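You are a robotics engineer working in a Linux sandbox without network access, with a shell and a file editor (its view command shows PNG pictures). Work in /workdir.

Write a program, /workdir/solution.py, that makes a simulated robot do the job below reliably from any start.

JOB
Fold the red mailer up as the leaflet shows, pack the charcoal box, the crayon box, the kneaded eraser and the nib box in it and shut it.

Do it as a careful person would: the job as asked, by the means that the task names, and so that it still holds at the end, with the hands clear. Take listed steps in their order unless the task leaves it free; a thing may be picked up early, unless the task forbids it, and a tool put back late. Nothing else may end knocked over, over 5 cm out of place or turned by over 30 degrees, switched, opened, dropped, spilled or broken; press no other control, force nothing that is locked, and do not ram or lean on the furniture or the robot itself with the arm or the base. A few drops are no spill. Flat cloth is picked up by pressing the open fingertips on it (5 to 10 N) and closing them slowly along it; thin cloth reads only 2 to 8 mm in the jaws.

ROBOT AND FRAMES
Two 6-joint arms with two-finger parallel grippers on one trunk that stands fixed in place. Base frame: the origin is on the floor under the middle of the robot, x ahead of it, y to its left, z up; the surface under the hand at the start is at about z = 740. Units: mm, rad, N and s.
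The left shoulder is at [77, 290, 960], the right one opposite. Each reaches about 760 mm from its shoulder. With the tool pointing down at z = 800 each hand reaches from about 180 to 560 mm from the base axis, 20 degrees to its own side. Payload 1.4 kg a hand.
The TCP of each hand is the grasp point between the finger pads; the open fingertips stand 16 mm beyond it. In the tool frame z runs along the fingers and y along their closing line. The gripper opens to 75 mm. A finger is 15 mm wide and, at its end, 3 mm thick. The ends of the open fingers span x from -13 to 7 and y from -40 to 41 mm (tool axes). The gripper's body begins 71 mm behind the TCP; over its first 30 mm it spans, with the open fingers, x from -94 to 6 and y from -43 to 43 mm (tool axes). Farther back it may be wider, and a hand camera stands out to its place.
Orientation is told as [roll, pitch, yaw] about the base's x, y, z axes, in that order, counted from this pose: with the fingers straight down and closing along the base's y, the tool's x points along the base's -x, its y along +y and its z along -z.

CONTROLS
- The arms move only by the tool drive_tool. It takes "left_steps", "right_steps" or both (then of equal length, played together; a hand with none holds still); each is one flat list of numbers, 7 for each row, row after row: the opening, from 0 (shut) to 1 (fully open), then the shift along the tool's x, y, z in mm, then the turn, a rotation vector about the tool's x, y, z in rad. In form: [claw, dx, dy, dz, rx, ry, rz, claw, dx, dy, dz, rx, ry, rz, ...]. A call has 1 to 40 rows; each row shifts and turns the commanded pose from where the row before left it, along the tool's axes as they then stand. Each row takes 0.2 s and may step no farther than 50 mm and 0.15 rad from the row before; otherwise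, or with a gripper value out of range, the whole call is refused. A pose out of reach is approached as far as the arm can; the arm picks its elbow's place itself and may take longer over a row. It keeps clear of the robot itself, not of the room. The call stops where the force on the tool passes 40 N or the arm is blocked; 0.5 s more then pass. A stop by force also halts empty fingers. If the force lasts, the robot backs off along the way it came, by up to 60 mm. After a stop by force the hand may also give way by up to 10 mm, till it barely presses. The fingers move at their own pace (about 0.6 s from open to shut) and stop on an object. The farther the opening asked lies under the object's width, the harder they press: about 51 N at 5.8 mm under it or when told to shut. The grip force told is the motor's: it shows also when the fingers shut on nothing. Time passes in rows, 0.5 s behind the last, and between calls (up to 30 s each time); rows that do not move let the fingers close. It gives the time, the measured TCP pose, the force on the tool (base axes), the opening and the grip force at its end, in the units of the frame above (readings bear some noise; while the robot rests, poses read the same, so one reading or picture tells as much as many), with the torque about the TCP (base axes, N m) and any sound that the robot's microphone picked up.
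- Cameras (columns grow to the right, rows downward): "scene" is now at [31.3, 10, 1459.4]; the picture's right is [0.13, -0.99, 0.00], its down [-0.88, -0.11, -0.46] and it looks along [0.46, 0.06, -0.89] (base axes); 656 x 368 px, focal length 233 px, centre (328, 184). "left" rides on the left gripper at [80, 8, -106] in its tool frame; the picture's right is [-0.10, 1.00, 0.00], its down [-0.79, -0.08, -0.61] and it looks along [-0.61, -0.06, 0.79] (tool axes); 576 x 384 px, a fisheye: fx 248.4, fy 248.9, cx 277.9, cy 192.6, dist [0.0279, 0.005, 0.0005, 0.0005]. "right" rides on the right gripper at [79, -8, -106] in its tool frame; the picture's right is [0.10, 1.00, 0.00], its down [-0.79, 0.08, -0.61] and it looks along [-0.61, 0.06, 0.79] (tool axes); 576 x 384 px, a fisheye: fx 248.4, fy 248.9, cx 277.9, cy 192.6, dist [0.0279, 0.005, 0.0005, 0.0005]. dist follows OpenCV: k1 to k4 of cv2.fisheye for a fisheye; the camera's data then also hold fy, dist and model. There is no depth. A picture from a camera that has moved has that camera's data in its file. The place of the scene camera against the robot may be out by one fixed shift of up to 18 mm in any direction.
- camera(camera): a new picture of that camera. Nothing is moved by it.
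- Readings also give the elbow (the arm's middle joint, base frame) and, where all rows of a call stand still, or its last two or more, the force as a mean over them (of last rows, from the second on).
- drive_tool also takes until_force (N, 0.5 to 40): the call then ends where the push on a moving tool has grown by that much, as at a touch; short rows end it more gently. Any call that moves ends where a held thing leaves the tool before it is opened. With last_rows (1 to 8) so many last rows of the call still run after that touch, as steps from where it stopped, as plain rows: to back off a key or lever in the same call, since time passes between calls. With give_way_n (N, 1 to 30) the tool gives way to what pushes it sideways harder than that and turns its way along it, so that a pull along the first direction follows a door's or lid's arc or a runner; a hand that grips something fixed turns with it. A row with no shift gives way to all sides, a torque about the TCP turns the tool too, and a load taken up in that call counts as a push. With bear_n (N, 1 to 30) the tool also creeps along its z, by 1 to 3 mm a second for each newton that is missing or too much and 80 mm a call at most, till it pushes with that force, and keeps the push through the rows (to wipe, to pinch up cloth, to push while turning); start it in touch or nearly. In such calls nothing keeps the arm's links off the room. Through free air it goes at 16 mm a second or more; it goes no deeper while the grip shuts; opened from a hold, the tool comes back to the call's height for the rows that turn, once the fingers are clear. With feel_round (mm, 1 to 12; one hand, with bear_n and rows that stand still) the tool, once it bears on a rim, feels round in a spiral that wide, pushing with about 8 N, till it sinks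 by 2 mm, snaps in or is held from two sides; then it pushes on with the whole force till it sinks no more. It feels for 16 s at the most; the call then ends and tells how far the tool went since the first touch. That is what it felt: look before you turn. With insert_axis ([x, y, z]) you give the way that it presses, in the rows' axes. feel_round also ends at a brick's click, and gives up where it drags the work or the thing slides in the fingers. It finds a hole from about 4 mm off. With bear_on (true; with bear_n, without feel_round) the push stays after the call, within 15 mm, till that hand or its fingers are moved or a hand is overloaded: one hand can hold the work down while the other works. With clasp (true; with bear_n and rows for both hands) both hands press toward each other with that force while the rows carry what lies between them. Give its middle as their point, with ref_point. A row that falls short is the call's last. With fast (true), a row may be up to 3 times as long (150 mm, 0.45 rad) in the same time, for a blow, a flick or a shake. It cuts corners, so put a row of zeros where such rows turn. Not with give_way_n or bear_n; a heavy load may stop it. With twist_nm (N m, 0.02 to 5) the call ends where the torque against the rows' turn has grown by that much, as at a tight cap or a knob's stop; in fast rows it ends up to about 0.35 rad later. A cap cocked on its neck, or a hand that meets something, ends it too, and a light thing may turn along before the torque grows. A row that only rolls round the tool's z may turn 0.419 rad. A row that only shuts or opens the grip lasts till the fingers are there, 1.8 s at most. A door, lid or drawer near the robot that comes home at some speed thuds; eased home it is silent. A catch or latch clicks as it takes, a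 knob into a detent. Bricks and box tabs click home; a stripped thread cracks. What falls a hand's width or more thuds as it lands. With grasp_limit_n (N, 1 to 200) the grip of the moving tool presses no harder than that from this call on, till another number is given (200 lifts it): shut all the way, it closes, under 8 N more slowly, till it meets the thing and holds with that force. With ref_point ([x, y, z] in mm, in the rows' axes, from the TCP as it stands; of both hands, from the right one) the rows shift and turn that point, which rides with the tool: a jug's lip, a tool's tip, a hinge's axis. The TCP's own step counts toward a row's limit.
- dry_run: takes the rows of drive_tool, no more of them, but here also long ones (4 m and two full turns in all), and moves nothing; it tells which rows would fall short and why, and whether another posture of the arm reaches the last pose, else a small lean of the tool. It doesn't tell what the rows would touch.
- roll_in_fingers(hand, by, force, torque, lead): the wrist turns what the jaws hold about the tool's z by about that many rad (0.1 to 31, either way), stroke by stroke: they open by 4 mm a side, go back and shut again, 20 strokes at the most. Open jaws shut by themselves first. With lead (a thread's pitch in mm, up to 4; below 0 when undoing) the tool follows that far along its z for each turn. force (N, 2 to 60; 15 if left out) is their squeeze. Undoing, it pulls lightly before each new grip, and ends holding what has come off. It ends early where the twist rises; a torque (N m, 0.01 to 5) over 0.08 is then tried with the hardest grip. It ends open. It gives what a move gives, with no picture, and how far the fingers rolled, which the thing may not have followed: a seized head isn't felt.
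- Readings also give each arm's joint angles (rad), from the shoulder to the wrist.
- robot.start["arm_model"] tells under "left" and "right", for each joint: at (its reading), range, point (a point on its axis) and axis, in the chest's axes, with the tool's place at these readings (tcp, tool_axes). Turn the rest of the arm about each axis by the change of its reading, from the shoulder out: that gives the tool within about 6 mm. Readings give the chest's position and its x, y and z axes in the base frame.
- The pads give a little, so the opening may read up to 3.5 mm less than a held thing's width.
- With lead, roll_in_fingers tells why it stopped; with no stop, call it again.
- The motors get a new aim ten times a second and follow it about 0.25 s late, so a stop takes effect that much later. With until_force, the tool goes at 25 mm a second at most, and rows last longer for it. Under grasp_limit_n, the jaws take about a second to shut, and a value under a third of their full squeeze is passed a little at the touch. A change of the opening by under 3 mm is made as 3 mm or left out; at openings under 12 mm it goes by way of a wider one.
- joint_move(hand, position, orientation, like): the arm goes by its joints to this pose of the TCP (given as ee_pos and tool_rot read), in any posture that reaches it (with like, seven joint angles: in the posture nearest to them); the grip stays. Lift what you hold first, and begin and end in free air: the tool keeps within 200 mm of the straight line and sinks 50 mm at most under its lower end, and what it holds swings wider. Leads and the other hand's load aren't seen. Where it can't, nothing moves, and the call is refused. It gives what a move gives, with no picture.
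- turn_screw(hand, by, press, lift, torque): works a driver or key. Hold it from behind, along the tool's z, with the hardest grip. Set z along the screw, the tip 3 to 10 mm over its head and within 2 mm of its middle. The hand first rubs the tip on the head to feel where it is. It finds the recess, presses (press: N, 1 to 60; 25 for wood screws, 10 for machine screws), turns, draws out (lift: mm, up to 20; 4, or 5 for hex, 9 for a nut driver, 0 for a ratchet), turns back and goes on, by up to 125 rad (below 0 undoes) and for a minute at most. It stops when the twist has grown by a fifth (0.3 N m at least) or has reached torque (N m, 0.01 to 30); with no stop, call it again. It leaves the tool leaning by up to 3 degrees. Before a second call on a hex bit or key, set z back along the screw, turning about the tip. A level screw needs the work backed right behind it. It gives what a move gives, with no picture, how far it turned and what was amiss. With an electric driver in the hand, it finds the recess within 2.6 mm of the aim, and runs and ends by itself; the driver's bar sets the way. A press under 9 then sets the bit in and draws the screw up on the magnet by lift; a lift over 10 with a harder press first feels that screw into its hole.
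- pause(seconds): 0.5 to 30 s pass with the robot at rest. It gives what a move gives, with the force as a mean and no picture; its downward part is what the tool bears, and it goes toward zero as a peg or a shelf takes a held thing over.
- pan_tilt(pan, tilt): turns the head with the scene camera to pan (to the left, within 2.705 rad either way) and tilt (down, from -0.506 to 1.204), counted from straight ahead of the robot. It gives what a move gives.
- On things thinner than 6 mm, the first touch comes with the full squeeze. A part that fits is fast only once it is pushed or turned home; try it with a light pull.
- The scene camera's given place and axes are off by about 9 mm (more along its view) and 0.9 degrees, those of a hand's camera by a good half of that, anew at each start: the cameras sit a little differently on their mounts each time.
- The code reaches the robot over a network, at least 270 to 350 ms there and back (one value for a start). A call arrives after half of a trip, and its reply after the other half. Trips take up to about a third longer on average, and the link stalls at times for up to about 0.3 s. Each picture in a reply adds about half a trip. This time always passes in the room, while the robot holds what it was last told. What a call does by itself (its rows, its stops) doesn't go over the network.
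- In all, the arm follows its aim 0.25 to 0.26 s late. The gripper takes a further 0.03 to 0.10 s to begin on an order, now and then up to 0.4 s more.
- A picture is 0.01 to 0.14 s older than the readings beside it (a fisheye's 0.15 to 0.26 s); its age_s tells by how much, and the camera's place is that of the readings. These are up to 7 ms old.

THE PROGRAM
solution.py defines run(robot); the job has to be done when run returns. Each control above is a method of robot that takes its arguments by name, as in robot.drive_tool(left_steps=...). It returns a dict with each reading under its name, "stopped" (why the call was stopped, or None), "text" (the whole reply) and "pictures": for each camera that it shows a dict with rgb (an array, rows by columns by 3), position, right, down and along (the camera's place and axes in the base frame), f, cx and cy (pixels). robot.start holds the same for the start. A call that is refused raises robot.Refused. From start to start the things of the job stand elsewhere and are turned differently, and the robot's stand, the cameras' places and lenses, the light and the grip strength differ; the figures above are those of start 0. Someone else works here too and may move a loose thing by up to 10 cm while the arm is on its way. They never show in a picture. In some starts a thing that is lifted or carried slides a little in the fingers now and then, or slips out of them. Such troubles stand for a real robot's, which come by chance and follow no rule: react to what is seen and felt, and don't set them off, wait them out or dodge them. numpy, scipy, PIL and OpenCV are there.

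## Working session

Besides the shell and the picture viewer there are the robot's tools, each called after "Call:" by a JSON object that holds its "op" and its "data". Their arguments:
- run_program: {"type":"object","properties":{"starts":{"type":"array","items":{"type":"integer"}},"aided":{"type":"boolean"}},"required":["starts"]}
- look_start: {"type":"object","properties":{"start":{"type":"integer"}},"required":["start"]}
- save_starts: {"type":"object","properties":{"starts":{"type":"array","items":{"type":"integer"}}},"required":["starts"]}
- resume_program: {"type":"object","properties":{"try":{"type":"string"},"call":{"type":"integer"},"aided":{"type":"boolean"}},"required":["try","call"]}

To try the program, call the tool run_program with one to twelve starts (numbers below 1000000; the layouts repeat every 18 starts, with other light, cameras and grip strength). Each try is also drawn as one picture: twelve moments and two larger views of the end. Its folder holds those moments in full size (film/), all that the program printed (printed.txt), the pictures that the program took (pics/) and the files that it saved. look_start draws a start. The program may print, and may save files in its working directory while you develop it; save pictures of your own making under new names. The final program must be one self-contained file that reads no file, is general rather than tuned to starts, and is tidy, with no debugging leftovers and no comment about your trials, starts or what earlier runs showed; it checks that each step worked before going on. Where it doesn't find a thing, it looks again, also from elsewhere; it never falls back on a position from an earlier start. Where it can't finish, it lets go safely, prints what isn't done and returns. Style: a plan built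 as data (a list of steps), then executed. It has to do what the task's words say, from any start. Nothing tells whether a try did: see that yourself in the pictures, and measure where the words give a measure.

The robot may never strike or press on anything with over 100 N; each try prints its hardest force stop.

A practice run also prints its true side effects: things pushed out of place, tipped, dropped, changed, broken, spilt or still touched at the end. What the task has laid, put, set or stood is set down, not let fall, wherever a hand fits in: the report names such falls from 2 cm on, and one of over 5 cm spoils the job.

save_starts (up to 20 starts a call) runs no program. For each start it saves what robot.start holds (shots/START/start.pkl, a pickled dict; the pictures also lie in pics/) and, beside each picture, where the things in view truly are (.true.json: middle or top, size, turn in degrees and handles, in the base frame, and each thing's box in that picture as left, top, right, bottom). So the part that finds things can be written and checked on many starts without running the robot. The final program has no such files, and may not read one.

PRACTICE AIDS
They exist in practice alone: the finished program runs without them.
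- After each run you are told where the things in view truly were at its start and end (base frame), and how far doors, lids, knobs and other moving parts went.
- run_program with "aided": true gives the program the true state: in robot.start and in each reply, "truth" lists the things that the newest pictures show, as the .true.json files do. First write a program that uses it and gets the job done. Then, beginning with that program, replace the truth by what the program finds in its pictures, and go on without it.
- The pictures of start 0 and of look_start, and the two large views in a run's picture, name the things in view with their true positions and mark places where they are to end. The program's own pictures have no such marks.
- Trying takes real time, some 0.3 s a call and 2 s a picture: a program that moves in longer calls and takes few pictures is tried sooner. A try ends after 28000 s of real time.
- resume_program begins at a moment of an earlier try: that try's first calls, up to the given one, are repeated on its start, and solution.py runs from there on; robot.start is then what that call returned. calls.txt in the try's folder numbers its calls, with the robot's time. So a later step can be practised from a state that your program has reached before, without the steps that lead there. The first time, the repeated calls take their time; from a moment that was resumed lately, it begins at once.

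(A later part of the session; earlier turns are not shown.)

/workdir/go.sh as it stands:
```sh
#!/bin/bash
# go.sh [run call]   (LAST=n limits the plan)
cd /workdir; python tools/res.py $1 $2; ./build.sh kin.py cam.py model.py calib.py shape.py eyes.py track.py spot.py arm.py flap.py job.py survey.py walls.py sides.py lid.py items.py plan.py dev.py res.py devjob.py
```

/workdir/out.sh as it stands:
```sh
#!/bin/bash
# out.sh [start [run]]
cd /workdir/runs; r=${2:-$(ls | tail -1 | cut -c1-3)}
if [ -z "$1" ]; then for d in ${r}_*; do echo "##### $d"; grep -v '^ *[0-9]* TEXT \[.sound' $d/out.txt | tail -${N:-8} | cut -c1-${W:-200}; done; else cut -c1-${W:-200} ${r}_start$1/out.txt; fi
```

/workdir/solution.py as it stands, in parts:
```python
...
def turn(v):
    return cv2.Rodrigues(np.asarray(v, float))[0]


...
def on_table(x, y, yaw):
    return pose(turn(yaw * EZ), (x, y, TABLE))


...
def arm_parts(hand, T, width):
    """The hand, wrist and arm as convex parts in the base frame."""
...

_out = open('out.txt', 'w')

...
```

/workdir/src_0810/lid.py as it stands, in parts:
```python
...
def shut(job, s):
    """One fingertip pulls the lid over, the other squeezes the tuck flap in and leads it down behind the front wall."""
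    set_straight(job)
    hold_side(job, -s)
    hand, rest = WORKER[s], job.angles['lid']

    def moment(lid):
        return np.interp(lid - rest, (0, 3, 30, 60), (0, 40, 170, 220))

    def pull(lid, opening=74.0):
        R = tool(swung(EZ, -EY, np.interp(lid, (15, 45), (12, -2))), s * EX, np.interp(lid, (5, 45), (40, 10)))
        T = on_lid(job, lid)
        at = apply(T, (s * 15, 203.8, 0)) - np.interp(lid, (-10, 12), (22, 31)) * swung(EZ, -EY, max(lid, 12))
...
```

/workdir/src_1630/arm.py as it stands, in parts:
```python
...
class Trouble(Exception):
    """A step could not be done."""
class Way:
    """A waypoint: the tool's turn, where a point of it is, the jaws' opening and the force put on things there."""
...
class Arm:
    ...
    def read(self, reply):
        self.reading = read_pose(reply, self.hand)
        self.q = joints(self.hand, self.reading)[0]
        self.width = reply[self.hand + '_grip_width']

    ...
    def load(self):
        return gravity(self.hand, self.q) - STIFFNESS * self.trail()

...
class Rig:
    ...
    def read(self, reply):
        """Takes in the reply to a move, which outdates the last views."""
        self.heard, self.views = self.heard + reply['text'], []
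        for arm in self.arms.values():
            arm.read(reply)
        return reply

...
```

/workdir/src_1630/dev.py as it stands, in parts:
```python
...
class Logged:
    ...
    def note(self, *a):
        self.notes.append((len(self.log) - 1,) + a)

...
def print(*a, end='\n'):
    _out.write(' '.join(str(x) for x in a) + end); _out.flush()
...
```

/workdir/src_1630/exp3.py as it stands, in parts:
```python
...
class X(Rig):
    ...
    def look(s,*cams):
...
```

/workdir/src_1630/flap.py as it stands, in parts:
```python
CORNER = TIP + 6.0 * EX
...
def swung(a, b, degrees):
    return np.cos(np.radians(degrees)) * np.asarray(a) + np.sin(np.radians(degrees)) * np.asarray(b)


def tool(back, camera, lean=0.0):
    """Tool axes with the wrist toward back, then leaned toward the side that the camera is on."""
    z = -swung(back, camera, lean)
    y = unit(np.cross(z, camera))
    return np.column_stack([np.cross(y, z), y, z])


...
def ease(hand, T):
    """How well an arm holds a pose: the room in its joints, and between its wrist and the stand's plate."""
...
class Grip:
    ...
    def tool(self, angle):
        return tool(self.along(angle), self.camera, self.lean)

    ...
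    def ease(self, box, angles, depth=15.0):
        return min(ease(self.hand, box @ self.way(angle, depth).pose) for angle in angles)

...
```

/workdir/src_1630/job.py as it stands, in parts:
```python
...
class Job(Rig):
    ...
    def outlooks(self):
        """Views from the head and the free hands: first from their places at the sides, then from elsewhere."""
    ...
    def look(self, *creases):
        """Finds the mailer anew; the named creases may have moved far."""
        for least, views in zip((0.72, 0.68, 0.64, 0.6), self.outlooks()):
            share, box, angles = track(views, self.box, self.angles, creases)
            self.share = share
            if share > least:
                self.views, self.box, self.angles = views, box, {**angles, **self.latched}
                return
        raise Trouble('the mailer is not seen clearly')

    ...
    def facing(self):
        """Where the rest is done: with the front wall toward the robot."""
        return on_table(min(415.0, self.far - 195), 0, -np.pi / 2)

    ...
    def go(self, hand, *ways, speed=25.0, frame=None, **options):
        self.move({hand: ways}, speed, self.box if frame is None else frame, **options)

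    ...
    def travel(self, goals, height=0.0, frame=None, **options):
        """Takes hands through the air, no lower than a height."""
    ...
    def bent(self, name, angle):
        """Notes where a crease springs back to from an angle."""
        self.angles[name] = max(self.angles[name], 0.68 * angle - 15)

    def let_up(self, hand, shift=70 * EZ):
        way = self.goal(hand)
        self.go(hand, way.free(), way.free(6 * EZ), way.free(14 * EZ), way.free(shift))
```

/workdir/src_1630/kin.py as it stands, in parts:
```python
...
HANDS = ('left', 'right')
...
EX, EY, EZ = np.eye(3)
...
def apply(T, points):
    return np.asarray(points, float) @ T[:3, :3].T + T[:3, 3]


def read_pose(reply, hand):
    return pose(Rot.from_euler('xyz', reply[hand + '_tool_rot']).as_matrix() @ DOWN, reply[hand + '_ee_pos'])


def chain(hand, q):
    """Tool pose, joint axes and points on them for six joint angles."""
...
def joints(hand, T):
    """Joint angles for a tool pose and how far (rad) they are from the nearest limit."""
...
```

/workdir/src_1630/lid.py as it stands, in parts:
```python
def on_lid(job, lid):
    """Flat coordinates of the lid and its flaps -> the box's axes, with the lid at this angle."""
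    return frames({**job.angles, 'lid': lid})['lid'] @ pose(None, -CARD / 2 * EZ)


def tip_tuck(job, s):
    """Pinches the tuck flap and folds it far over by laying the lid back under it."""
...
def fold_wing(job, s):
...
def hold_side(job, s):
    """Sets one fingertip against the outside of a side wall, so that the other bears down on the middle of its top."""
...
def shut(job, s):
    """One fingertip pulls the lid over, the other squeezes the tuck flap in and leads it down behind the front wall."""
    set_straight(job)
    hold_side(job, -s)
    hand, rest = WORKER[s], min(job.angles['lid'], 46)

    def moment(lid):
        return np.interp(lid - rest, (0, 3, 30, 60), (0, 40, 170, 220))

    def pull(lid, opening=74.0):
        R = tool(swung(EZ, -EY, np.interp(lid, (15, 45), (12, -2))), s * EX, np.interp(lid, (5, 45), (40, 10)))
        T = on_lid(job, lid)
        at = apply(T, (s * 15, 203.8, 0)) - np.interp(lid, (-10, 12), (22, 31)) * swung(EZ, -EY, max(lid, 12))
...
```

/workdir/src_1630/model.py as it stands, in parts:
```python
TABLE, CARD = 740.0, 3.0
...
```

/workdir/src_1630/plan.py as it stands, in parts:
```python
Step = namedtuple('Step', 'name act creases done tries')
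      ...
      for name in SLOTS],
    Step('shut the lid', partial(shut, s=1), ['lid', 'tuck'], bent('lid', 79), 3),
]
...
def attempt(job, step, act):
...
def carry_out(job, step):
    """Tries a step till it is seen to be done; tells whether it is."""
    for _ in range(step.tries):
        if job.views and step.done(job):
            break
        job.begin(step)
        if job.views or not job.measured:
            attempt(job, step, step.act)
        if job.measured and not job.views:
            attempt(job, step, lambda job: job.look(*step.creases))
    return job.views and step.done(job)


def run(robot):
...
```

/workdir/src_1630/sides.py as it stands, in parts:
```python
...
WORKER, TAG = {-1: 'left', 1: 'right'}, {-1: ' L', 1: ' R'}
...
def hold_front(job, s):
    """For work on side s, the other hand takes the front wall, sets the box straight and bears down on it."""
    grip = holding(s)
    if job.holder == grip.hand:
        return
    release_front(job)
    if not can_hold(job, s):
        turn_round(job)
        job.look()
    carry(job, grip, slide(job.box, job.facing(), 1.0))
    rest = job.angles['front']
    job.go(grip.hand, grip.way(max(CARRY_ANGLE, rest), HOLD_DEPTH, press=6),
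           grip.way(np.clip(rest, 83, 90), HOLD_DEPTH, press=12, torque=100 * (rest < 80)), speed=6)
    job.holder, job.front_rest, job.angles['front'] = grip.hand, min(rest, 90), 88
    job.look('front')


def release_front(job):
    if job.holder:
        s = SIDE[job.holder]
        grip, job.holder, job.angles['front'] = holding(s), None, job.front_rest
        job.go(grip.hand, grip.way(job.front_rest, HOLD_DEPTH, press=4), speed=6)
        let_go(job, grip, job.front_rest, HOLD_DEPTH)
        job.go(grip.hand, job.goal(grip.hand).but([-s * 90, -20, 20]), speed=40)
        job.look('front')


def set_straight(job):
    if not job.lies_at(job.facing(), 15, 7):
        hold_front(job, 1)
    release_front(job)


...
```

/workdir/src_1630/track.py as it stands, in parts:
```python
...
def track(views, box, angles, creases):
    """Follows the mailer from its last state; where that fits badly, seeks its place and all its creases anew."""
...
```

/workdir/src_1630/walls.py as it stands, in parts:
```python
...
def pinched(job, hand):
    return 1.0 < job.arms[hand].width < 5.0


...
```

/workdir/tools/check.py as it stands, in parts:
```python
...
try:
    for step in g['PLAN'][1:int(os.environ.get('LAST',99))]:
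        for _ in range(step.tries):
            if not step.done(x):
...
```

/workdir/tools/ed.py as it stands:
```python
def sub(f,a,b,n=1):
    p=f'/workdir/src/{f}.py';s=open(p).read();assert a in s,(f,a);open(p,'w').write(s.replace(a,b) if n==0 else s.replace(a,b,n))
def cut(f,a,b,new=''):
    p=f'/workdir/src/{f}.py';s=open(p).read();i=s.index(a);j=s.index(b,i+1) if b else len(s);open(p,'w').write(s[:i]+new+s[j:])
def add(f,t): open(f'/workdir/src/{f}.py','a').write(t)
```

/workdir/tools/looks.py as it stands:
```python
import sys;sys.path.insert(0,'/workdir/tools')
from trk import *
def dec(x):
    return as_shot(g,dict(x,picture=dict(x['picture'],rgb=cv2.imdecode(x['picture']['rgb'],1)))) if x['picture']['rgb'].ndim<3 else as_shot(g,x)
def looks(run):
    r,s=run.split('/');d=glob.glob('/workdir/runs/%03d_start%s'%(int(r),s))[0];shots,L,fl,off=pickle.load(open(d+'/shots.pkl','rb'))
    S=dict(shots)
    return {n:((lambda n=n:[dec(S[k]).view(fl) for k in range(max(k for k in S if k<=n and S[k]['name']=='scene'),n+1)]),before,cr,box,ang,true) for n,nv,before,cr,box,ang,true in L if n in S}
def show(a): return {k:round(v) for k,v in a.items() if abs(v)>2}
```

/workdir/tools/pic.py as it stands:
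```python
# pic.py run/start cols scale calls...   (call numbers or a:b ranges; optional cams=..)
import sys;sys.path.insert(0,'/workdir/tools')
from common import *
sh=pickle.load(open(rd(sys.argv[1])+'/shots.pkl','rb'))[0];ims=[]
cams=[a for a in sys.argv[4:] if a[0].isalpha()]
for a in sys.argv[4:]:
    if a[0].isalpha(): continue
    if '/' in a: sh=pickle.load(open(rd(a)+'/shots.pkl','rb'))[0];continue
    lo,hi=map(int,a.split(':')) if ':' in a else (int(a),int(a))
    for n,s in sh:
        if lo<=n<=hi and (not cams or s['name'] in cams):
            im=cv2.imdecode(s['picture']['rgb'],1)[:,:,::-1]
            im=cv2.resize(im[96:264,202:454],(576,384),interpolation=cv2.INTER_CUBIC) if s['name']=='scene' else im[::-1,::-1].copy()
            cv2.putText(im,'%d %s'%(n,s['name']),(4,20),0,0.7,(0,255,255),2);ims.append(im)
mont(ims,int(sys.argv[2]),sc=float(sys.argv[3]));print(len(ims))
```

View /workdir/runs/094_start33/film.png

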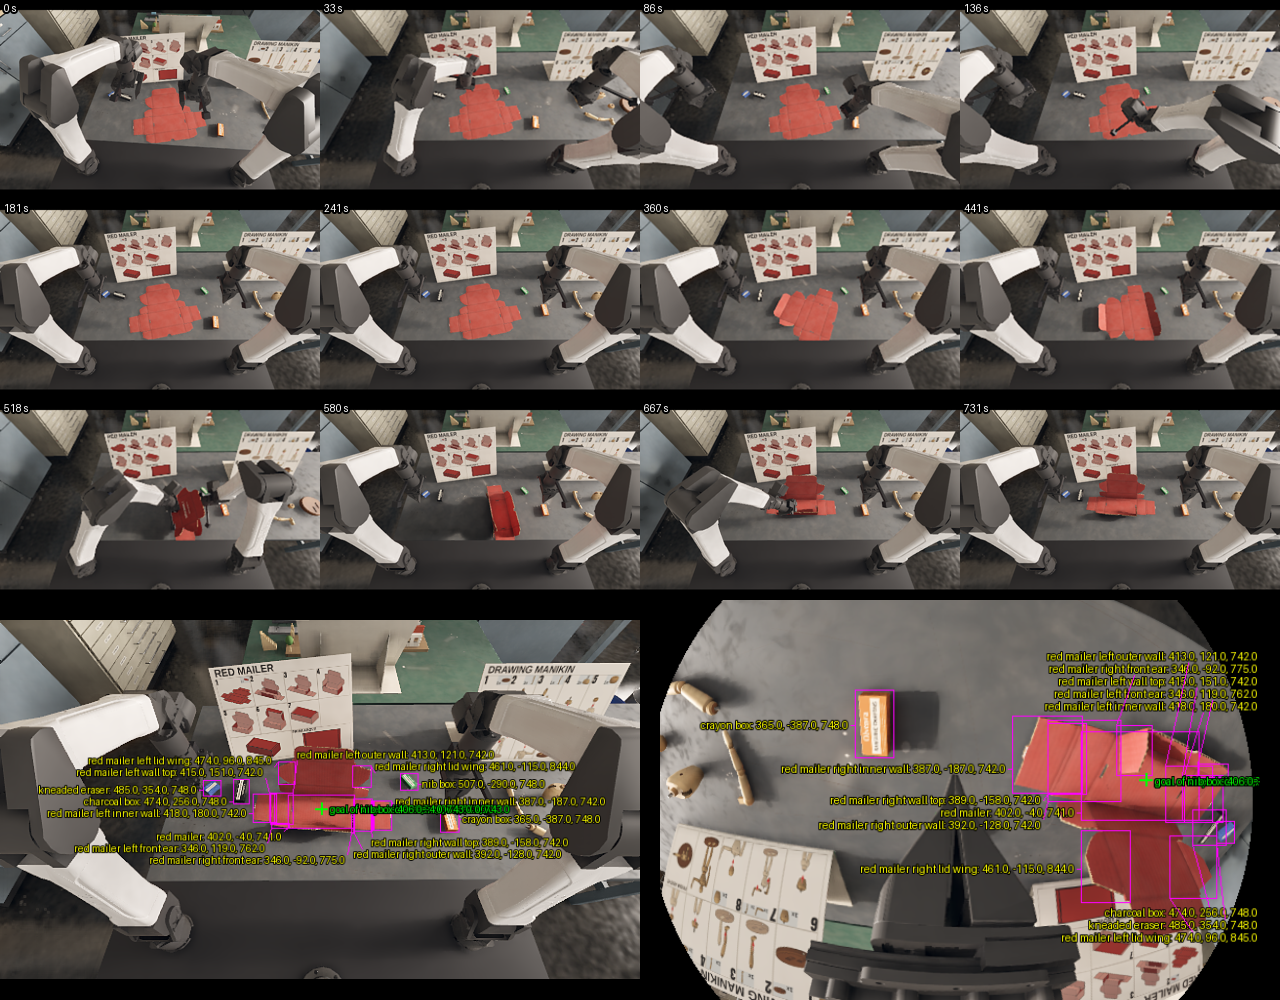

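```bash
cd /workdir && cat tools/trk.py; python tools/pic.py 94/33 2 1.0 221:223 228:230
```

```text
import sys;sys.path.insert(0,'/workdir/tools')
from data import *
import time
g={};use(g,'kin','cam','model','calib','shape','eyes','track','arm','flap','job','survey');globals().update({k:v for k,v in g.items() if k!='FLAWS'})
def draw(views,box,ang,sc=2):
    ims=[]
    for v in views:
        o=Outline(v,panel_poses(box,ang));b=o.borne_out();k=sc*(2 if v.name=='scene' else 1)
        c=np.median(o.pixels,0) if len(b) else np.array([288,192]);x0,y0=c-np.array([288,224])/k
        im=cv2.warpAffine(v.picture['rgb'][:,:,::-1]*(0.6+.4*v.clear[...,None]),np.array([[k,0,-k*x0],[0,k,-k*y0]]),(576,448),flags=cv2.INTER_CUBIC).clip(0,255).astype(np.uint8)
        for p,q in zip(o.pixels,b): cv2.circle(im,tuple(((p-[x0,y0])*k*16).round().astype(int)),16,(0,255,0) if q>.5 else (255,128,0),-1,cv2.LINE_AA,4)
        ims.append(im if v.name=='scene' else im[::-1,::-1])
    return ims
def survey_run(n):
    d,log,_=load(n);sh,fl,box=pickle.load(open(d+'/shots.pkl','rb'))
    T=[t for l in log for t in l[2].get('truth',[])];m=[t for t in T if t['name']=='red mailer'][0]
    off=box@inv(on_table(*m['centre'][:2],np.radians(m['yaw'])))
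    return [as_shot(g,x) for x in sh],fl,box,truth(g,T,off)
4
```

View /workdir/pics/t.png

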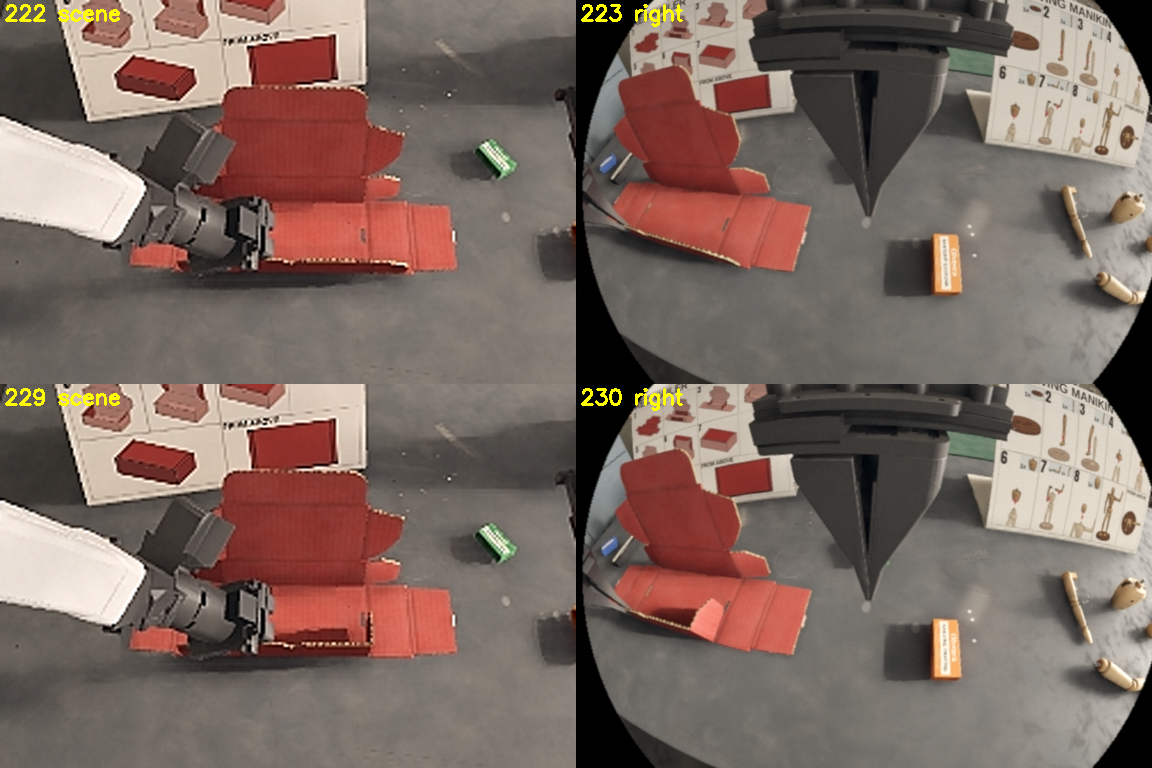

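```bash
cd /workdir && cat > /tmp/f.py <<'E'
import pickle,glob,sys,numpy as np,re
for d in sorted(glob.glob('runs/094_*')+glob.glob('runs/092_*')):
    log,_=pickle.load(open(d+'/log.pkl','rb'))
    for n,(name,kw,r) in enumerate(log):
        t=r.get('text','')
        if name!='start' and (r.get('stopped') or 'out of reach' in t):
            p=[l for l in log[:n] if 'left_force' in l[2]][-1][2]
            print(d[5:],n,(r.get('stopped') or '')[:60],[l[:330] for l in t.split('\n') if 'out of reach' in l],{h:(np.round(p[h+'_force']).tolist(),np.round(r[h+'_force']).tolist()) for h in('left','right')},{k:len(v)//7 for k,v in kw.items() if 'steps' in k})
E
python /tmp/f.py; ./out.sh 22 094 | grep -B12 -A8 'cut short' | cut -c1-150;  ./out.sh 28 094 | grep -B8 -A12 'cut short' | cut -c1-150
```

```text
092_start0 355 stopped in row 13 (left hand): the held thing left the tool; [] {'left': ([-7.0, 3.0, 9.0], [0.0, -0.0, -0.0]), 'right': ([-0.0, -1.0, 14.0], [-0.0, -1.0, 2.0])} {'left_steps': 27}
092_start1 312 stopped in row 5 (right hand): the force on the tool passed  [] {'left': ([-3.0, -5.0, 4.0], [-0.0, -1.0, -1.0]), 'right': ([-2.0, -1.0, 13.0], [-1.0, -1.0, 4.0])} {'left_steps': 8}
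092_start11 183 stopped in row 11 (right hand): the force on the tool passed [] {'left': ([-1.0, -0.0, -0.0], [-1.0, -1.0, -0.0]), 'right': ([2.0, -1.0, 1.0], [0.0, -0.0, -0.0])} {'right_steps': 11}
092_start11 322 stopped in row 3 (left hand): the held thing left the tool;  [] {'left': ([-1.0, -4.0, 4.0], [1.0, 1.0, -0.0]), 'right': ([-1.0, -2.0, 11.0], [1.0, -2.0, 4.0])} {'left_steps': 7}
092_start11 327 stopped in row 13 (left hand): the held thing left the tool; [] {'left': ([-8.0, 3.0, 10.0], [1.0, -0.0, 0.0]), 'right': ([-1.0, 0.0, 14.0], [-0.0, -2.0, 3.0])} {'left_steps': 27}
092_start11 367 stopped in row 4 (right hand): the held thing left the tool; [] {'left': ([0.0, 1.0, 12.0], [0.0, 1.0, 0.0]), 'right': ([-2.0, 4.0, 3.0], [0.0, 0.0, 0.0])} {'right_steps': 7}
092_start11 503 stopped in row 6 (right hand): the held thing left the tool; [] {'left': ([-3.0, 0.0, -0.0], [0.0, -1.0, 0.0]), 'right': ([2.0, 0.0, -3.0], [-1.0, -0.0, -0.0])} {'right_steps': 10}
092_start14 301 stopped in row 3 (left hand): the held thing left the tool;  [] {'left': ([-1.0, -4.0, 5.0], [0.0, -0.0, -0.0]), 'right': ([-2.0, -1.0, 13.0], [-1.0, -2.0, 4.0])} {'left_steps': 7}
092_start14 304 stopped in row 6 (right hand): the force on the tool passed  [] {'left': ([-0.0, -0.0, -0.0], [0.0, 0.0, 0.0]), 'right': ([-2.0, -0.0, 17.0], [0.0, -0.0, 2.0])} {'left_steps': 26}
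092_start15 373 stopped in row 13 (left hand): the held thing left the tool; [] {'left': ([0.0, -2.0, 1.0], [-1.0, 0.0, 0.0]), 'right': ([-1.0, -1.0, 15.0], [-1.0, -0.0, 4.0])} {'left_steps': 26}
092_start15 377 stopped in row 26 (left hand): the held thing left the tool; [] {'left': ([-8.0, 3.0, 8.0], [0.0, -1.0, 0.0]), 'right': ([-0.0, -1.0, 13.0], [-0.0, 0.0, 1.0])} {'left_steps': 27}
092_start15 384  ["left hand out of reach, approached as far as the arm can: row 17 (row 17: the arm would meet the robot's body; short by 3.0 mm and 0.017 rad)"] {'left': ([-3.0, 2.0, -0.0], [0.0, -1.0, 23.0]), 'right': ([0.0, 0.0, 12.0], [1.0, 1.0, 10.0])} {'left_steps': 18}
092_start17 300 stopped in row 3 (left hand): the held thing left the tool;  [] {'left': ([-3.0, -3.0, 4.0], [0.0, 0.0, -2.0]), 'right': ([2.0, -0.0, 15.0], [-1.0, -1.0, 5.0])} {'left_steps': 8}
092_start17 341 stopped in row 3 (right hand): the held thing left the tool; [] {'left': ([-1.0, 1.0, 12.0], [1.0, -1.0, 0.0]), 'right': ([-1.0, 3.0, 5.0], [0.0, -0.0, -1.0])} {'right_steps': 8}
092_start5 289 stopped in row 4 (left hand): the held thing left the tool;  [] {'left': ([-1.0, -4.0, 2.0], [1.0, 2.0, -1.0]), 'right': ([-1.0, -1.0, 14.0], [0.0, -2.0, 5.0])} {'left_steps': 7}
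092_start6 250 stopped in row 4 (left hand): the held thing left the tool;  [] {'left': ([-1.0, -3.0, 7.0], [0.0, 1.0, 0.0]), 'right': ([-1.0, -1.0, 12.0], [-1.0, -2.0, 5.0])} {'left_steps': 7}
094_start21 269 stopped in row 3 (right hand): the force on the tool passed  [] {'left': ([-0.0, -2.0, -2.0], [-0.0, -1.0, 1.0]), 'right': ([-1.0, -1.0, 12.0], [-0.0, -0.0, 2.0])} {'left_steps': 26}
094_start22 79 stopped in row 1 (left hand): the held thing left the tool;  [] {'left': ([3.0, -1.0, -2.0], [2.0, -1.0, 0.0]), 'right': ([-2.0, -0.0, -0.0], [-2.0, -0.0, -0.0])} {'left_steps': 6}
094_start22 156 stopped in row 1 (right hand): the force on the tool passed  [] {'left': ([4.0, -4.0, -2.0], [-2.0, 2.0, -0.0]), 'right': ([2.0, 2.0, 20.0], [1.0, 1.0, 2.0])} {'left_steps': 15}
094_start22 267 stopped in row 4 (left hand): the held thing left the tool;  [] {'left': ([-3.0, -2.0, 5.0], [-0.0, 0.0, 0.0]), 'right': ([1.0, -1.0, 11.0], [1.0, -2.0, 5.0])} {'left_steps': 8}
094_start22 302 stopped in row 4 (right hand): the held thing left the tool; [] {'left': ([-2.0, 2.0, 14.0], [-0.0, 0.0, 4.0]), 'right': ([-2.0, 4.0, 5.0], [-1.0, 0.0, 1.0])} {'right_steps': 8}
094_start24 225 stopped in row 3 (left hand): the held thing left the tool;  [] {'left': ([-1.0, -4.0, 5.0], [0.0, 1.0, -0.0]), 'right': ([-3.0, -2.0, 16.0], [0.0, -0.0, 1.0])} {'left_steps': 7}
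094_start24 262 stopped in row 4 (right hand): the held thing left the tool; [] {'left': ([-0.0, -0.0, 12.0], [-0.0, 1.0, 2.0]), 'right': ([-2.0, 4.0, 5.0], [-0.0, 1.0, 0.0])} {'right_steps': 7}
094_start26 248 stopped in row 3 (left hand): the held thing left the tool;  [] {'left': ([-3.0, -4.0, 4.0], [1.0, -0.0, -1.0]), 'right': ([-1.0, -0.0, 11.0], [0.0, -1.0, 1.0])} {'left_steps': 7}
094_start26 252 stopped in row 13 (left hand): the held thing left the tool; [] {'left': ([-6.0, 1.0, 8.0], [1.0, 0.0, -1.0]), 'right': ([1.0, 1.0, 12.0], [-0.0, -1.0, 1.0])} {'left_steps': 27}
094_start26 286 stopped in row 3 (right hand): the held thing left the tool; [] {'left': ([-0.0, 1.0, 13.0], [0.0, 1.0, 4.0]), 'right': ([-1.0, 4.0, 4.0], [0.0, -0.0, -0.0])} {'right_steps': 7}
094_start28 159 stopped in row 21 (right hand): the force on the tool passed [] {'left': ([-1.0, 1.0, 2.0], [1.0, -1.0, 2.0]), 'right': ([-1.0, -1.0, 21.0], [-0.0, 1.0, 0.0])} {'left_steps': 24}
094_start28 330 stopped in row 12 (right hand): the held thing left the tool [] {'left': ([0.0, 1.0, 14.0], [-1.0, 1.0, 6.0]), 'right': ([0.0, 3.0, -1.0], [-0.0, 2.0, -2.0])} {'right_steps': 26}
094_start28 333 stopped in row 13 (right hand): the held thing left the tool [] {'left': ([-0.0, 1.0, 12.0], [0.0, 2.0, 1.0]), 'right': ([-6.0, -2.0, 10.0], [-0.0, -1.0, 0.0])} {'right_steps': 27}
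094_start28 335 stopped in row 2 (right hand): the held thing left the tool; [] {'left': ([3.0, -2.0, 11.0], [0.0, -1.0, 0.0]), 'right': ([2.0, 0.0, -0.0], [-1.0, 1.0, 0.0])} {'right_steps': 14}
094_start31 303 stopped in row 16 (left hand): the held thing left the tool; [] {'left': ([-0.0, -3.0, -1.0], [-1.0, -1.0, 2.0]), 'right': ([-2.0, -0.0, 13.0], [-1.0, 1.0, -0.0])} {'left_steps': 26}
094_start31 306 stopped in row 18 (left hand): the held thing left the tool; [] {'left': ([-6.0, 2.0, 10.0], [-1.0, 1.0, 0.0]), 'right': ([-1.0, -2.0, 14.0], [-1.0, 1.0, 3.0])} {'left_steps': 27}
094_start31 341 stopped in row 6 (left hand): the force on the tool passed i [] {'left': ([-2.0, 2.0, 14.0], [0.0, 0.0, 2.0]), 'right': ([0.0, 2.0, 2.0], [-2.0, -0.0, 1.0])} {'right_steps': 26}
094_start33 140  ["left hand out of reach, approached as far as the arm can: row 12 (row 12: the arm would meet the robot's body; short by 3.0 mm and 0.0 rad)"] {'left': ([-0.0, 1.0, 1.0], [-1.0, 0.0, 11.0]), 'right': ([1.0, 0.0, -0.0], [1.0, 0.0, -1.0])} {'left_steps': 28}
094_start33 141  ["left hand out of reach, approached as far as the arm can: row 1 (row 1: the arm would meet the robot's body; short by 25.0 mm and 0.0 rad)"] {'left': ([-1.0, 0.0, 11.0], [-0.0, 0.0, 11.0]), 'right': ([1.0, 0.0, -1.0], [0.0, 0.0, 1.0])} {'left_steps': 8}
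094_start34 274 stopped in row 3 (left hand): the held thing left the tool;  [] {'left': ([-2.0, -4.0, 4.0], [1.0, -1.0, -1.0]), 'right': ([-0.0, -1.0, 11.0], [-1.0, -0.0, 4.0])} {'left_steps': 8}
== 127 lift the front wall's edge t=379
 130 closed r off [2 2 0] F [  0   8 -21] w 65.2
 131 pry r off [-1 -2 -3] F [  0   7 -21] w 49.1
 137 look q 0.94 moved [0 5 0] {'front': 15}
== 137 lift the lid's edge t=405
 140 closed l off [-3  2  2] F [  1  -9 -25] w 56.8
 141 pry l off [-6  9  0] F [  0  -6 -21] w 43.3
 147 look q 0.93 moved [ 1 -3  0] {'tuck': 16}
== 147 raise the back wall t=431
 151 taken l off [ 8 -1  5] F [-1 -1 -2] w 2.2
 152 drawn l off [5 9 1] F [-1 -3  5] w 2.5
 156 TEXT ['stopped in row 1 (right hand): the force on the tool passed its limit at 40']
raise the back wall: a move was cut short: stopped in row 1 (right hand): the force on the tool passed its limit at 40 N (the readings are from after 
    ['<lambda>:1927', 'raise_back:1351', 'draw_back_up:1334', 'go:996']
 165 look q 0.89 moved [-2 -7  0] {'back': 40, 'lid': 1, 'tuck': 4, 'back ear L': -1, 'back ear R': -1}
== 165 raise the back wall t=481
 169 under l off [-2  4 -4] F [ 0 -1 -1] w 0.0
 170 110 l off [-2  1 -5] F [ 0 -4 -1] w 0.0
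 172 164 l off [-2  7 12] F [  1  -8 -18] w 0.0
 180 look q 0.88 moved [1 0 0] {'back': 83, 'lid': 1, 'tuck': -1, 'back ear L': -13, 'back ear R': -13}
== 180 raise the front wall t=534
 139 pry l off [-6  8 -4] F [  0  -7 -20] w 40.9
 145 look q 0.94 moved [ 0 -2  0] {'tuck': 4}
== 145 lift the lid's edge t=435
 148 closed l off [-1  0  0] F [  1  -8 -23] w 55.7
 149 pry l off [-2  8 -3] F [ -1  -7 -20] w 43.7
 155 look q 0.94 moved [0 2 0] {'tuck': 17}
== 155 raise the back wall t=462
 159 TEXT ['stopped in row 21 (right hand): the force on the tool passed its limit at 4']
raise the back wall: a move was cut short: stopped in row 21 (right hand): the force on the tool passed its limit at 40 N (the readings are from after
    ['<lambda>:1927', 'raise_back:1351', 'draw_back_up:1327', 'take:1216']
 168 look q 0.93 moved [-10 -21   1] {'back': 0, 'lid': 1, 'tuck': 18, 'back ear L': -1, 'back ear R': -1}
== 168 raise the back wall t=497
 172 taken l off [ 6 -2  6] F [ 1 -3 -4] w 2.5
 173 drawn l off [5 6 0] F [-1 -3  4] w 2.5
 181 look q 0.87 moved [-2 -4  0] {'front': 30, 'back': 41, 'tuck': 4}
 183 under l off [ 0  3 -3] F [ 0 -1 -1] w 0.0
 184 110 l off [-1  3 -4] F [-1 -4  0] w 0.0
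 186 164 l off [-2  7  8] F [  1  -9 -19] w 0.0
 194 look q 0.86 moved [ 0 -3  0] {'back': 79, 'lid': 2, 'tuck': 0, 'back ear L': -9, 'back ear R': -11, 'wing R': 4}
== 194 raise the back wall t=589
 198 under l off [-1  1 -2] F [0 0 0] w 0.0
```

```bash
cd /workdir && ./out.sh 21 094 | grep -B8 -A24 'cut short' | cut -c1-170;  ./out.sh 31 094 | grep -B8 -A24 'cut short' | cut -c1-170
```

```text
 247 ear l off [-6  2 -5] F [ 2  1 -1] w 0.0
 252 look q 0.90 moved [ 0 -1  0] {'back ear L': 82}
== 252 roll the first side wall in t=780
 255 square l off [-1  5  1] F [ 0 -1  0] w 0.0
 260 look q 0.89 moved [0 0 0] {'front': 91, 'back': 89}
 266 up l off [  3 -10  -7] F [-1  0 -3] w 49.9
 267 168 l off [ 6 -8 -3] F [-3  2 -5] w 26.4
 269 TEXT ['stopped in row 3 (right hand): the force on the tool passed its limit at 40']
roll the first side wall in: a move was cut short: stopped in row 3 (right hand): the force on the tool passed its limit at 40 N (the readings are from after the stop); t
    ['fold_side:1574', 'roll_in:1525', 'go:996', 'move:2067']
 278 look q 0.89 moved [-1 17  4] {'back': 84, 'outer L': 50, 'top L': 57, 'inner L': 57, 'wing L': 1, 'outer R': 1, 'top R': -9, 'inner R': -9, 'wing R': 0}
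== 278 roll the first side wall in t=846
 284 look q 0.88 moved [ 3  4 -1] {'front': 84}
 287 square l off [-1  8  1] F [ 0 -1 -1] w 0.0
 292 look q 0.87 moved [ 0 -1  0] {'front': 92, 'back': 87}
 294 up l off [2 0 2] F [4 0 0] w 41.9
 295 168 l off [ 3 -7 -7] F [-3  0 -2] w 26.0
 297 TEXT ['heard: click']
 297 stroke l off [ 1 -3 -6] F [-1 -1  4] w 9.3
 298 off l off [ 0  0 -2] F [0 0 0] w 32.2
 300 pressed l off [-1  0  1] F [  0   0 -23] w 0.0
 305 look q 0.85 moved [2 1 0] {'outer L': 90, 'top L': 54, 'inner L': 54, 'wing L': 0}
== 305 roll the second side wall in t=929
 314 look q 0.89 moved [ 1 -1  0] {'front': 90}
 320 look q 0.92 moved [-1 -2  0] {'front': 91}
 327 up r off [-5 -9 -6] F [ 1  0 -2] w 49.9
 328 168 r off [-8 -8 -2] F [ 3  2 -5] w 26.7
 330 TEXT ['heard: click']
 330 stroke r off [-1 -4 -3] F [1 0 2] w 9.3
 331 off r off [-1  1 -2] F [ 0 -1  1] w 32.2
 333 pressed r off [-3 -1  0] F [  0   0 -22] w 0.0
 338 look q 0.90 moved [-1  0  1] {'outer R': 90, 'top R': 57, 'inner R': 57, 'wing R': 0}
== 338 fold the lid's tuck flap t=1008
 311 pressed l off [-2 -1  3] F [  0   1 -24] w 0.0
 316 look q 0.83 moved [0 6 0] {'outer L': 92, 'top L': 12, 'inner L': 12, 'wing L': 1}
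== 316 roll the second side wall in t=927
 325 look q 0.93 moved [ 1 -1  0] {'front': 89}
 331 look q 0.94 moved [ 0 -2  0] {'front': 90}
 338 up r off [-7 -6 -3] F [ 1  0 -3] w 49.8
 339 168 r off [-8 -5  1] F [ 3  1 -5] w 26.3
 341 TEXT ['stopped in row 6 (left hand): the force on the tool passed its limit at 40 ']
roll the second side wall in: a move was cut short: stopped in row 6 (left hand): the force on the tool passed its limit at 40 N (the readings are from after the stop); t
    ['fold_side:1574', 'roll_in:1525', 'go:996', 'move:2067']
 350 look q 0.89 moved [-2  2  1] {'outer L': 90, 'top L': 90, 'wing L': 1, 'outer R': 49, 'top R': 57, 'inner R': 57, 'wing R': 1}
== 350 roll the second side wall in t=998
 356 look q 0.89 moved [ 0 -1  0] {'front': 92}
 359 up r off [-2  0  1] F [-4  1 -1] w 40.9
 360 168 r off [-2 -8 -5] F [ 3  1 -4] w 26.3
 362 TEXT ['heard: click']
 362 stroke r off [-1 -4 -5] F [ 1 -1  3] w 9.2
 363 off r off [ 0 -1 -1] F [0 0 1] w 32.2
 365 pressed r off [2 1 2] F [  0   0 -23] w 0.0
 370 look q 0.88 moved [1 1 0] {'outer R': 90, 'top R': 63, 'inner R': 63, 'wing R': 1}
== 370 fold the lid's tuck flap t=1055
 372 pinch r off [-1 -2 -2] F [0 0 0] w 2.0
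 373 tipped r off [-1  4  7] F [ 1  0 -3] w 2.0
 374 back r off [-1  2  1] F [ 2 -3  2] w 2.0
 379 look q 0.90 moved [-1  2  0] {'lid': -25, 'tuck': 77, 'wing R': -2}
== 379 fold the lid's right wing t=1089
 381 pinch r off [ 1 -1  1] F [-1  1  0] w 2.0
 382 tipped r off [-3 -2  2] F [ 0  1 -2] w 2.0
 385 wing r off [2 2 0] F [-1  2 -2] w 0.0
 390 look q 0.86 moved [-2  1  1] {'lid': -32, 'wing R': 94}
== 390 fold the lid's left wing t=1132
 399 look q 0.89 moved [1 0 0] {'front': 90}
 405 look q 0.88 moved [ 2 -1  0] {'front': 91}
```

```bash
cd /workdir && cat > /tmp/l.py <<'E'
import sys;sys.path.insert(0,'/workdir/tools')
from looks import *
L=looks('94/33')
vs,before,cr,box,ang,_=L[223]
s,b,a=track(vs(),before[0],{**before[1],'front':90},());print(round(s,2),show(a))
vs,before,cr,box,ang,_=L[230]
s,b,a=track(vs(),b,{**a,'front ear R':82},('front ear R',));print(round(s,2),show(a))
E
python /tmp/l.py; grep -h -E "look.*'front': " runs/094_*/out.txt runs/092_*/out.txt | grep -oE "'front': [0-9]+" | sort | uniq -c | awk '{printf "%s:%s ",$3,$1}'
```

```text
0.92 {'front': 83, 'back': 81, 'tuck': -3, 'back ear L': -5, 'wing L': 15, 'back ear R': -12}
0.92 {'front': 83, 'back': 81, 'tuck': -3, 'back ear L': -5, 'wing L': 15, 'front ear R': 84, 'back ear R': -12}
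13:1 14:3 15:2 16:4 17:1 18:7 19:1 20:3 21:1 22:1 27:1 30:1 31:2 32:3 33:1 34:4 36:4 37:3 38:1 4:2 5:1 51:1 52:4 53:20 54:23 55:2 7:1 76:1 82:11 83:30 84:11 85:2 88:8 89:10 9:1 90:27 91:74 92:10 
```

```bash
cd /workdir && cat > /tmp/g.py <<'E'
import sys;sys.path.insert(0,'/workdir/tools')
from looks import *
import pickle
for run,n in (('094_start33',140),('092_start15',384)):
    log,_=pickle.load(open('/workdir/runs/%s/log.pkl'%run,'rb'))
    r=log[n][2];T=read_pose(r,'left');q,room=joints('left',T)
    _,axes,at=chain('left',q)
    balls=np.array([at[3],(at[2]+at[3])/2,at[4]+60*axes[4],at[4],*apply(T,[(85,0,-120),(-70,0,-85)])])
    print(run,T[:3,3].round(),q.round(2),room,ease('left',T));print(balls.round())
    S=pickle.load(open('/workdir/runs/%s/states.pkl'%run,'rb'))
    if n in S:
        C=pickle.loads(S[n])['arms']['left']['command'];q=joints('left',C)[0];_,axes,at=chain('left',q);print('cmd',C[:3,3].round(),q.round(2),ease('left',C))
        print(np.array([at[3],(at[2]+at[3])/2,at[4]+60*axes[4],at[4],*apply(C,[(85,0,-120),(-70,0,-85)])]).round())
E
python /tmp/g.py; grep -n "STAND" tools/*.py | head -3
```

```text
094_start33 [214.  37. 759.] [ 1.04  0.61  1.98  0.56  1.49 -0.32] 0.8799356693841429 0.286761541154072
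[[ 237.   -2. 1000.]
 [ 191.   75. 1088.]
 [ 266.  -53.  925.]
 [ 236.   -1.  926.]
 [ 206.  124.  878.]
 [ 235.  -29.  845.]]
cmd [212.  40. 739.] [ 1.04  0.66  2.01  0.49  1.49 -0.33] 0.2792497460895143
[[ 235.    1.  979.]
 [ 193.   72. 1074.]
 [ 265.  -50.  904.]
 [ 235.    2.  905.]
 [ 205.  126.  857.]
 [ 233.  -26.  824.]]
092_start15 [374.  92. 801.] [0.65 0.38 2.18 0.13 1.87 0.62] 0.874977418034709 0.6261575076798206
[[ 302.  116. 1033.]
 [ 228.  172. 1119.]
 [ 370.   64.  993.]
 [ 327.   97.  967.]
 [ 240.   90.  862.]
 [ 391.   96.  910.]]
cmd [288. 143. 745.] [0.65 0.49 2.26 0.32 1.8  0.62] 0.04153896206989941
[[ 294.  122.  989.]
 [ 235.  167. 1091.]
 [ 346.   83.  920.]
 [ 299.  119.  915.]
 [ 181.  130.  846.]
 [ 340.  129.  841.]]
tools/check.py:25:                st=min(st,closest(P[h][:-1],[STAND],99),closest(C[h][:-1],[STAND],99));low=min([low]+[(p[:,2].min()-740,i) for i,p in enumerate(P[h]) if i not in(0,5,1,6)])
tools/mock.py:20:STAND=np.array([(x,y,z) for x in(-150,150) for y in(-450,450) for z in(850,895)],float)
```

```bash
cd /workdir && cat > /tmp/e.py <<'E'
import sys; sys.path.insert(0,'tools')
from ed import *
sub('job',"""        for least, views in zip((0.72, 0.68, 0.64, 0.6), self.outlooks()):
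""","""        fixed = {**self.latched, **({'front': 90.0} if self.holder else {})}
        for least, views in zip((0.72, 0.68, 0.64, 0.6), self.outlooks()):
""")
sub('job',"{**angles, **self.latched}","{**angles, **fixed}")
sub('sides',"""    job.holder, job.front_rest, job.angles['front'] = grip.hand, min(rest, 90), 88
    job.look('front')
""","""    job.holder, job.front_rest, job.angles['front'] = grip.hand, min(rest, 90), 90
    if not pinched(job, grip.hand):
        raise Trouble('the front wall slipped out of the fingers')
    job.look()
""")
sub('sides',"def release_front(job):","def release_front(job, *creases):")
sub('sides',"""speed=40)
        job.look('front')""","""speed=40)
        job.look('front', *creases)""")
sub('plan',"""job.look(*step.creases))
""","""job.look(*step.creases))
        if job.holder and not step.done(job):
            attempt(job, step, lambda job: release_front(job, *step.creases))
""")
add('lid','''

def push_open(job, s):
    """Lifts a half shut lid by its tuck flap and lays it far back again with a fingertip inside."""
    R = tool(swung(swung(s * EX, -EY, 55), EZ, 20), swung(s * EX, -EY, 145))

    def way(y, z):
        return Way(R, (s * 10, y, z), 0, point=CORNER)

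    def inside(lid, moment):
        T = on_lid(job, lid)
        return Way(R, apply(T, (s * 10, 166, CARD)), 0, -moment / 62 * T[:3, 2], CORNER)
    set_straight(job)
    hold_side(job, -s)
    job.travel({WORKER[s]: [way(-105, 85), way(-80, 68)]}, 90)
    job.go(WORKER[s], way(-30, 66), way(-18, 90), speed=8)
    job.note('under', WORKER[s], *HANDS)
    job.go(WORKER[s], *[inside(lid, 200 * (lid < 20)) for lid in range(30, -66, -19)], *[inside(-65, 200)] * 15, speed=8)
    job.note('open', WORKER[s], *HANDS)
    job.angles['lid'] = -27
    job.go(WORKER[s], inside(-30, 0), way(0, 105), way(-60, 105), speed=12)
    job.let_up(WORKER[-s], np.array([-s * 30, 0, 35]))


def shut_lid(job):
    """Shuts the lid; after a try that has failed, opens it and sets its flaps right first."""
    limp = [s for s in (1, -1) if job.angles['wing' + TAG[s]] < 78]
    if job.angles['lid'] > 10:
        push_open(job, 1)
    elif job.angles['tuck'] < 63:
        tip_tuck(job, 1)
    elif limp:
        fold_wing(job, limp[0])
    else:
        shut(job, 1)
''')
sub('plan',"Step('shut the lid', partial(shut, s=1), ['lid', 'tuck'], bent('lid', 79), 3)","Step('shut the lid', shut_lid, ['lid', 'tuck', 'wing L', 'wing R'], bent('lid', 79), 9)")
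sub('lid',"hand, rest = WORKER[s], min(job.angles['lid'], 46)","hand, rest = WORKER[s], job.angles['lid']")
E
python /tmp/e.py && ./go.sh && cat > /tmp/chk2.py <<'E'
import sys,re
s=open('/workdir/tools/check.py').read()
s=s[:s.index("try:\n    for step in")]+'''
x.box=x.facing();x.angles.update(g['FOLDED']);x.angles.update(lid=47,tuck=80);x.look()
g['push_open'](x,1);x.look();print('ok')
'''
exec(s)
E
python /tmp/chk2.py 6; python /tmp/chk2.py 15
```

```text
1 stand_aside:1023/play:783 ['left', 'right'] arms 99 upper upper stand 99 upper low 206 upper room 0.06 far -203Traceback (most recent call last):
  File "/tmp/chk2.py", line 7, in <module>
    exec(s)
    ~~~~^^^
  File "<string>", line 50, in <module>
  File "/workdir/solution.py", line 1720, in push_open
    job.travel({WORKER[s]: [way(-105, 85), way(-80, 68)]}, 90)
    ~~~~~~~~~~^^^^^^^^^^^^^^^^^^^^^^^^^^^^^^^^^^^^^^^^^^^^^^^^
  File "/workdir/solution.py", line 1012, in travel
    self.move(paths, 40.0, **options)
    ~~~~~~~~~^^^^^^^^^^^^^^^^^^^^^^^^
  File "/workdir/solution.py", line 772, in move
    raise Trouble('the %s hand cannot reach far enough' % hand)
Trouble: the right hand cannot reach far enough
Traceback (most recent call last):
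  File "/tmp/chk2.py", line 7, in <module>
    exec(s)
    ~~~~^^^
  File "<string>", line 50, in <module>
  File "/workdir/solution.py", line 1720, in push_open
    job.travel({WORKER[s]: [way(-105, 85), way(-80, 68)]}, 90)
    ~~~~~~~~~~^^^^^^^^^^^^^^^^^^^^^^^^^^^^^^^^^^^^^^^^^^^^^^^^
  File "/workdir/solution.py", line 1012, in travel
    self.move(paths, 40.0, **options)
    ~~~~~~~~~^^^^^^^^^^^^^^^^^^^^^^^^
  File "/workdir/solution.py", line 772, in move
    raise Trouble('the %s hand cannot reach far enough' % hand)
Trouble: the right hand cannot reach far enough
```

```bash
cd /workdir && cat > /tmp/s.py <<'E'
import sys;sys.path.insert(0,'/workdir/tools')
g={};exec(open('/workdir/solution.py').read().replace("open('out.txt', 'w')","open('/tmp/o.txt','w')"),g);globals().update({k:v for k,v in g.items() if k!='print'})
res=[]
for az,el,roll in product(range(0,70,10),(10,15,20,25,30),(-180,-135,-90,-45,0,45,90,135)):
    back=swung(swung(EX,-EY,az),EZ,el);R=tool(back,swung(EX,-EY,az+90));R=turn(back*np.radians(roll))@R
    e=9;low=999
    for bx in (393,415):
        box=on_table(bx,0,-np.pi/2)
        for y,z in ((-85,70),(-30,66),(20,112),(105,82)):
            T=box@Way(R,(20,y,z),0,point=CORNER).pose
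            e=min(e,ease('right',T));low=min(low,np.vstack(arm_parts('right',T,0))[:,2].min()-740)
    if e>0.05: res.append((az,el,roll,round(e,2),round(low)))
for r in res: print(r,end=' ')
E
python /tmp/s.py
```

```text
(0, 10, -45, np.float64(0.17), -21) (0, 10, 0, np.float64(0.22), 36) (0, 10, 45, np.float64(0.23), 5) (0, 10, 90, np.float64(0.23), -6) (0, 15, -45, np.float64(0.28), -13) (0, 15, 0, np.float64(0.25), 43) (0, 15, 45, np.float64(0.3), 17) (0, 15, 90, np.float64(0.32), 6) (0, 15, 135, np.float64(0.22), 28) (0, 20, -45, np.float64(0.28), -5) (0, 20, 0, np.float64(0.22), 50) (0, 20, 45, np.float64(0.29), 29) (0, 20, 90, np.float64(0.4), 19) (0, 20, 135, np.float64(0.32), 40) (0, 25, -45, np.float64(0.26), 4) (0, 25, 0, np.float64(0.18), 57) (0, 25, 45, np.float64(0.25), 42) (0, 25, 90, np.float64(0.42), 32) (0, 25, 135, np.float64(0.32), 52) (0, 30, -45, np.float64(0.23), 14) (0, 30, 0, np.float64(0.15), 64) (0, 30, 45, np.float64(0.21), 54) (0, 30, 90, np.float64(0.38), 45) (0, 30, 135, np.float64(0.28), 64) (10, 15, -45, np.float64(0.06), -13) (10, 15, 0, np.float64(0.25), 43) (10, 15, 45, np.float64(0.31), 17) (10, 15, 90, np.float64(0.22), 6) (10, 20, -45, np.float64(0.22), -5) (10, 20, 0, np.float64(0.31), 50) (10, 20, 45, np.float64(0.46), 29) (10, 20, 90, np.float64(0.34), 19) (10, 20, 135, np.float64(0.09), 40) (10, 25, -45, np.float64(0.31), 4) (10, 25, 0, np.float64(0.32), 57) (10, 25, 45, np.float64(0.46), 42) (10, 25, 90, np.float64(0.39), 32) (10, 25, 135, np.float64(0.26), 52) (10, 30, -45, np.float64(0.37), 14) (10, 30, 0, np.float64(0.33), 64) (10, 30, 45, np.float64(0.41), 54) (10, 30, 90, np.float64(0.44), 45) (10, 30, 135, np.float64(0.31), 64) (20, 15, 45, np.float64(0.07), 17) (20, 20, 0, np.float64(0.13), 50) (20, 20, 45, np.float64(0.28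), 29) (20, 20, 90, np.float64(0.22), 19) (20, 25, -45, np.float64(0.1), 4) (20, 25, 0, np.float64(0.15), 57) (20, 25, 45, np.float64(0.28), 42) (20, 25, 90, np.float64(0.3), 32) (20, 25, 135, np.float64(0.12), 52) (20, 30, -45, np.float64(0.16), 14) (20, 30, 0, np.float64(0.16), 64) (20, 30, 45, np.float64(0.29), 54) (20, 30, 90, np.float64(0.36), 45) (20, 30, 135, np.float64(0.25), 64) (30, 20, 45, np.float64(0.09), 29) (30, 20, 90, np.float64(0.06), 19) (30, 25, 45, np.float64(0.09), 42) (30, 25, 90, np.float64(0.25), 32) (30, 30, 45, np.float64(0.1), 54) (30, 30, 90, np.float64(0.31), 45) (30, 30, 135, np.float64(0.24), 64) (40, 25, 90, np.float64(0.2), 32) (40, 30, 90, np.float64(0.29), 45) (40, 30, 135, np.float64(0.19), 64) (50, 25, 90, np.float64(0.11), 32) (50, 30, 90, np.float64(0.11), 45) (50, 30, 135, np.float64(0.1), 64) (60, 30, 135, np.float64(0.05), 64) 
```

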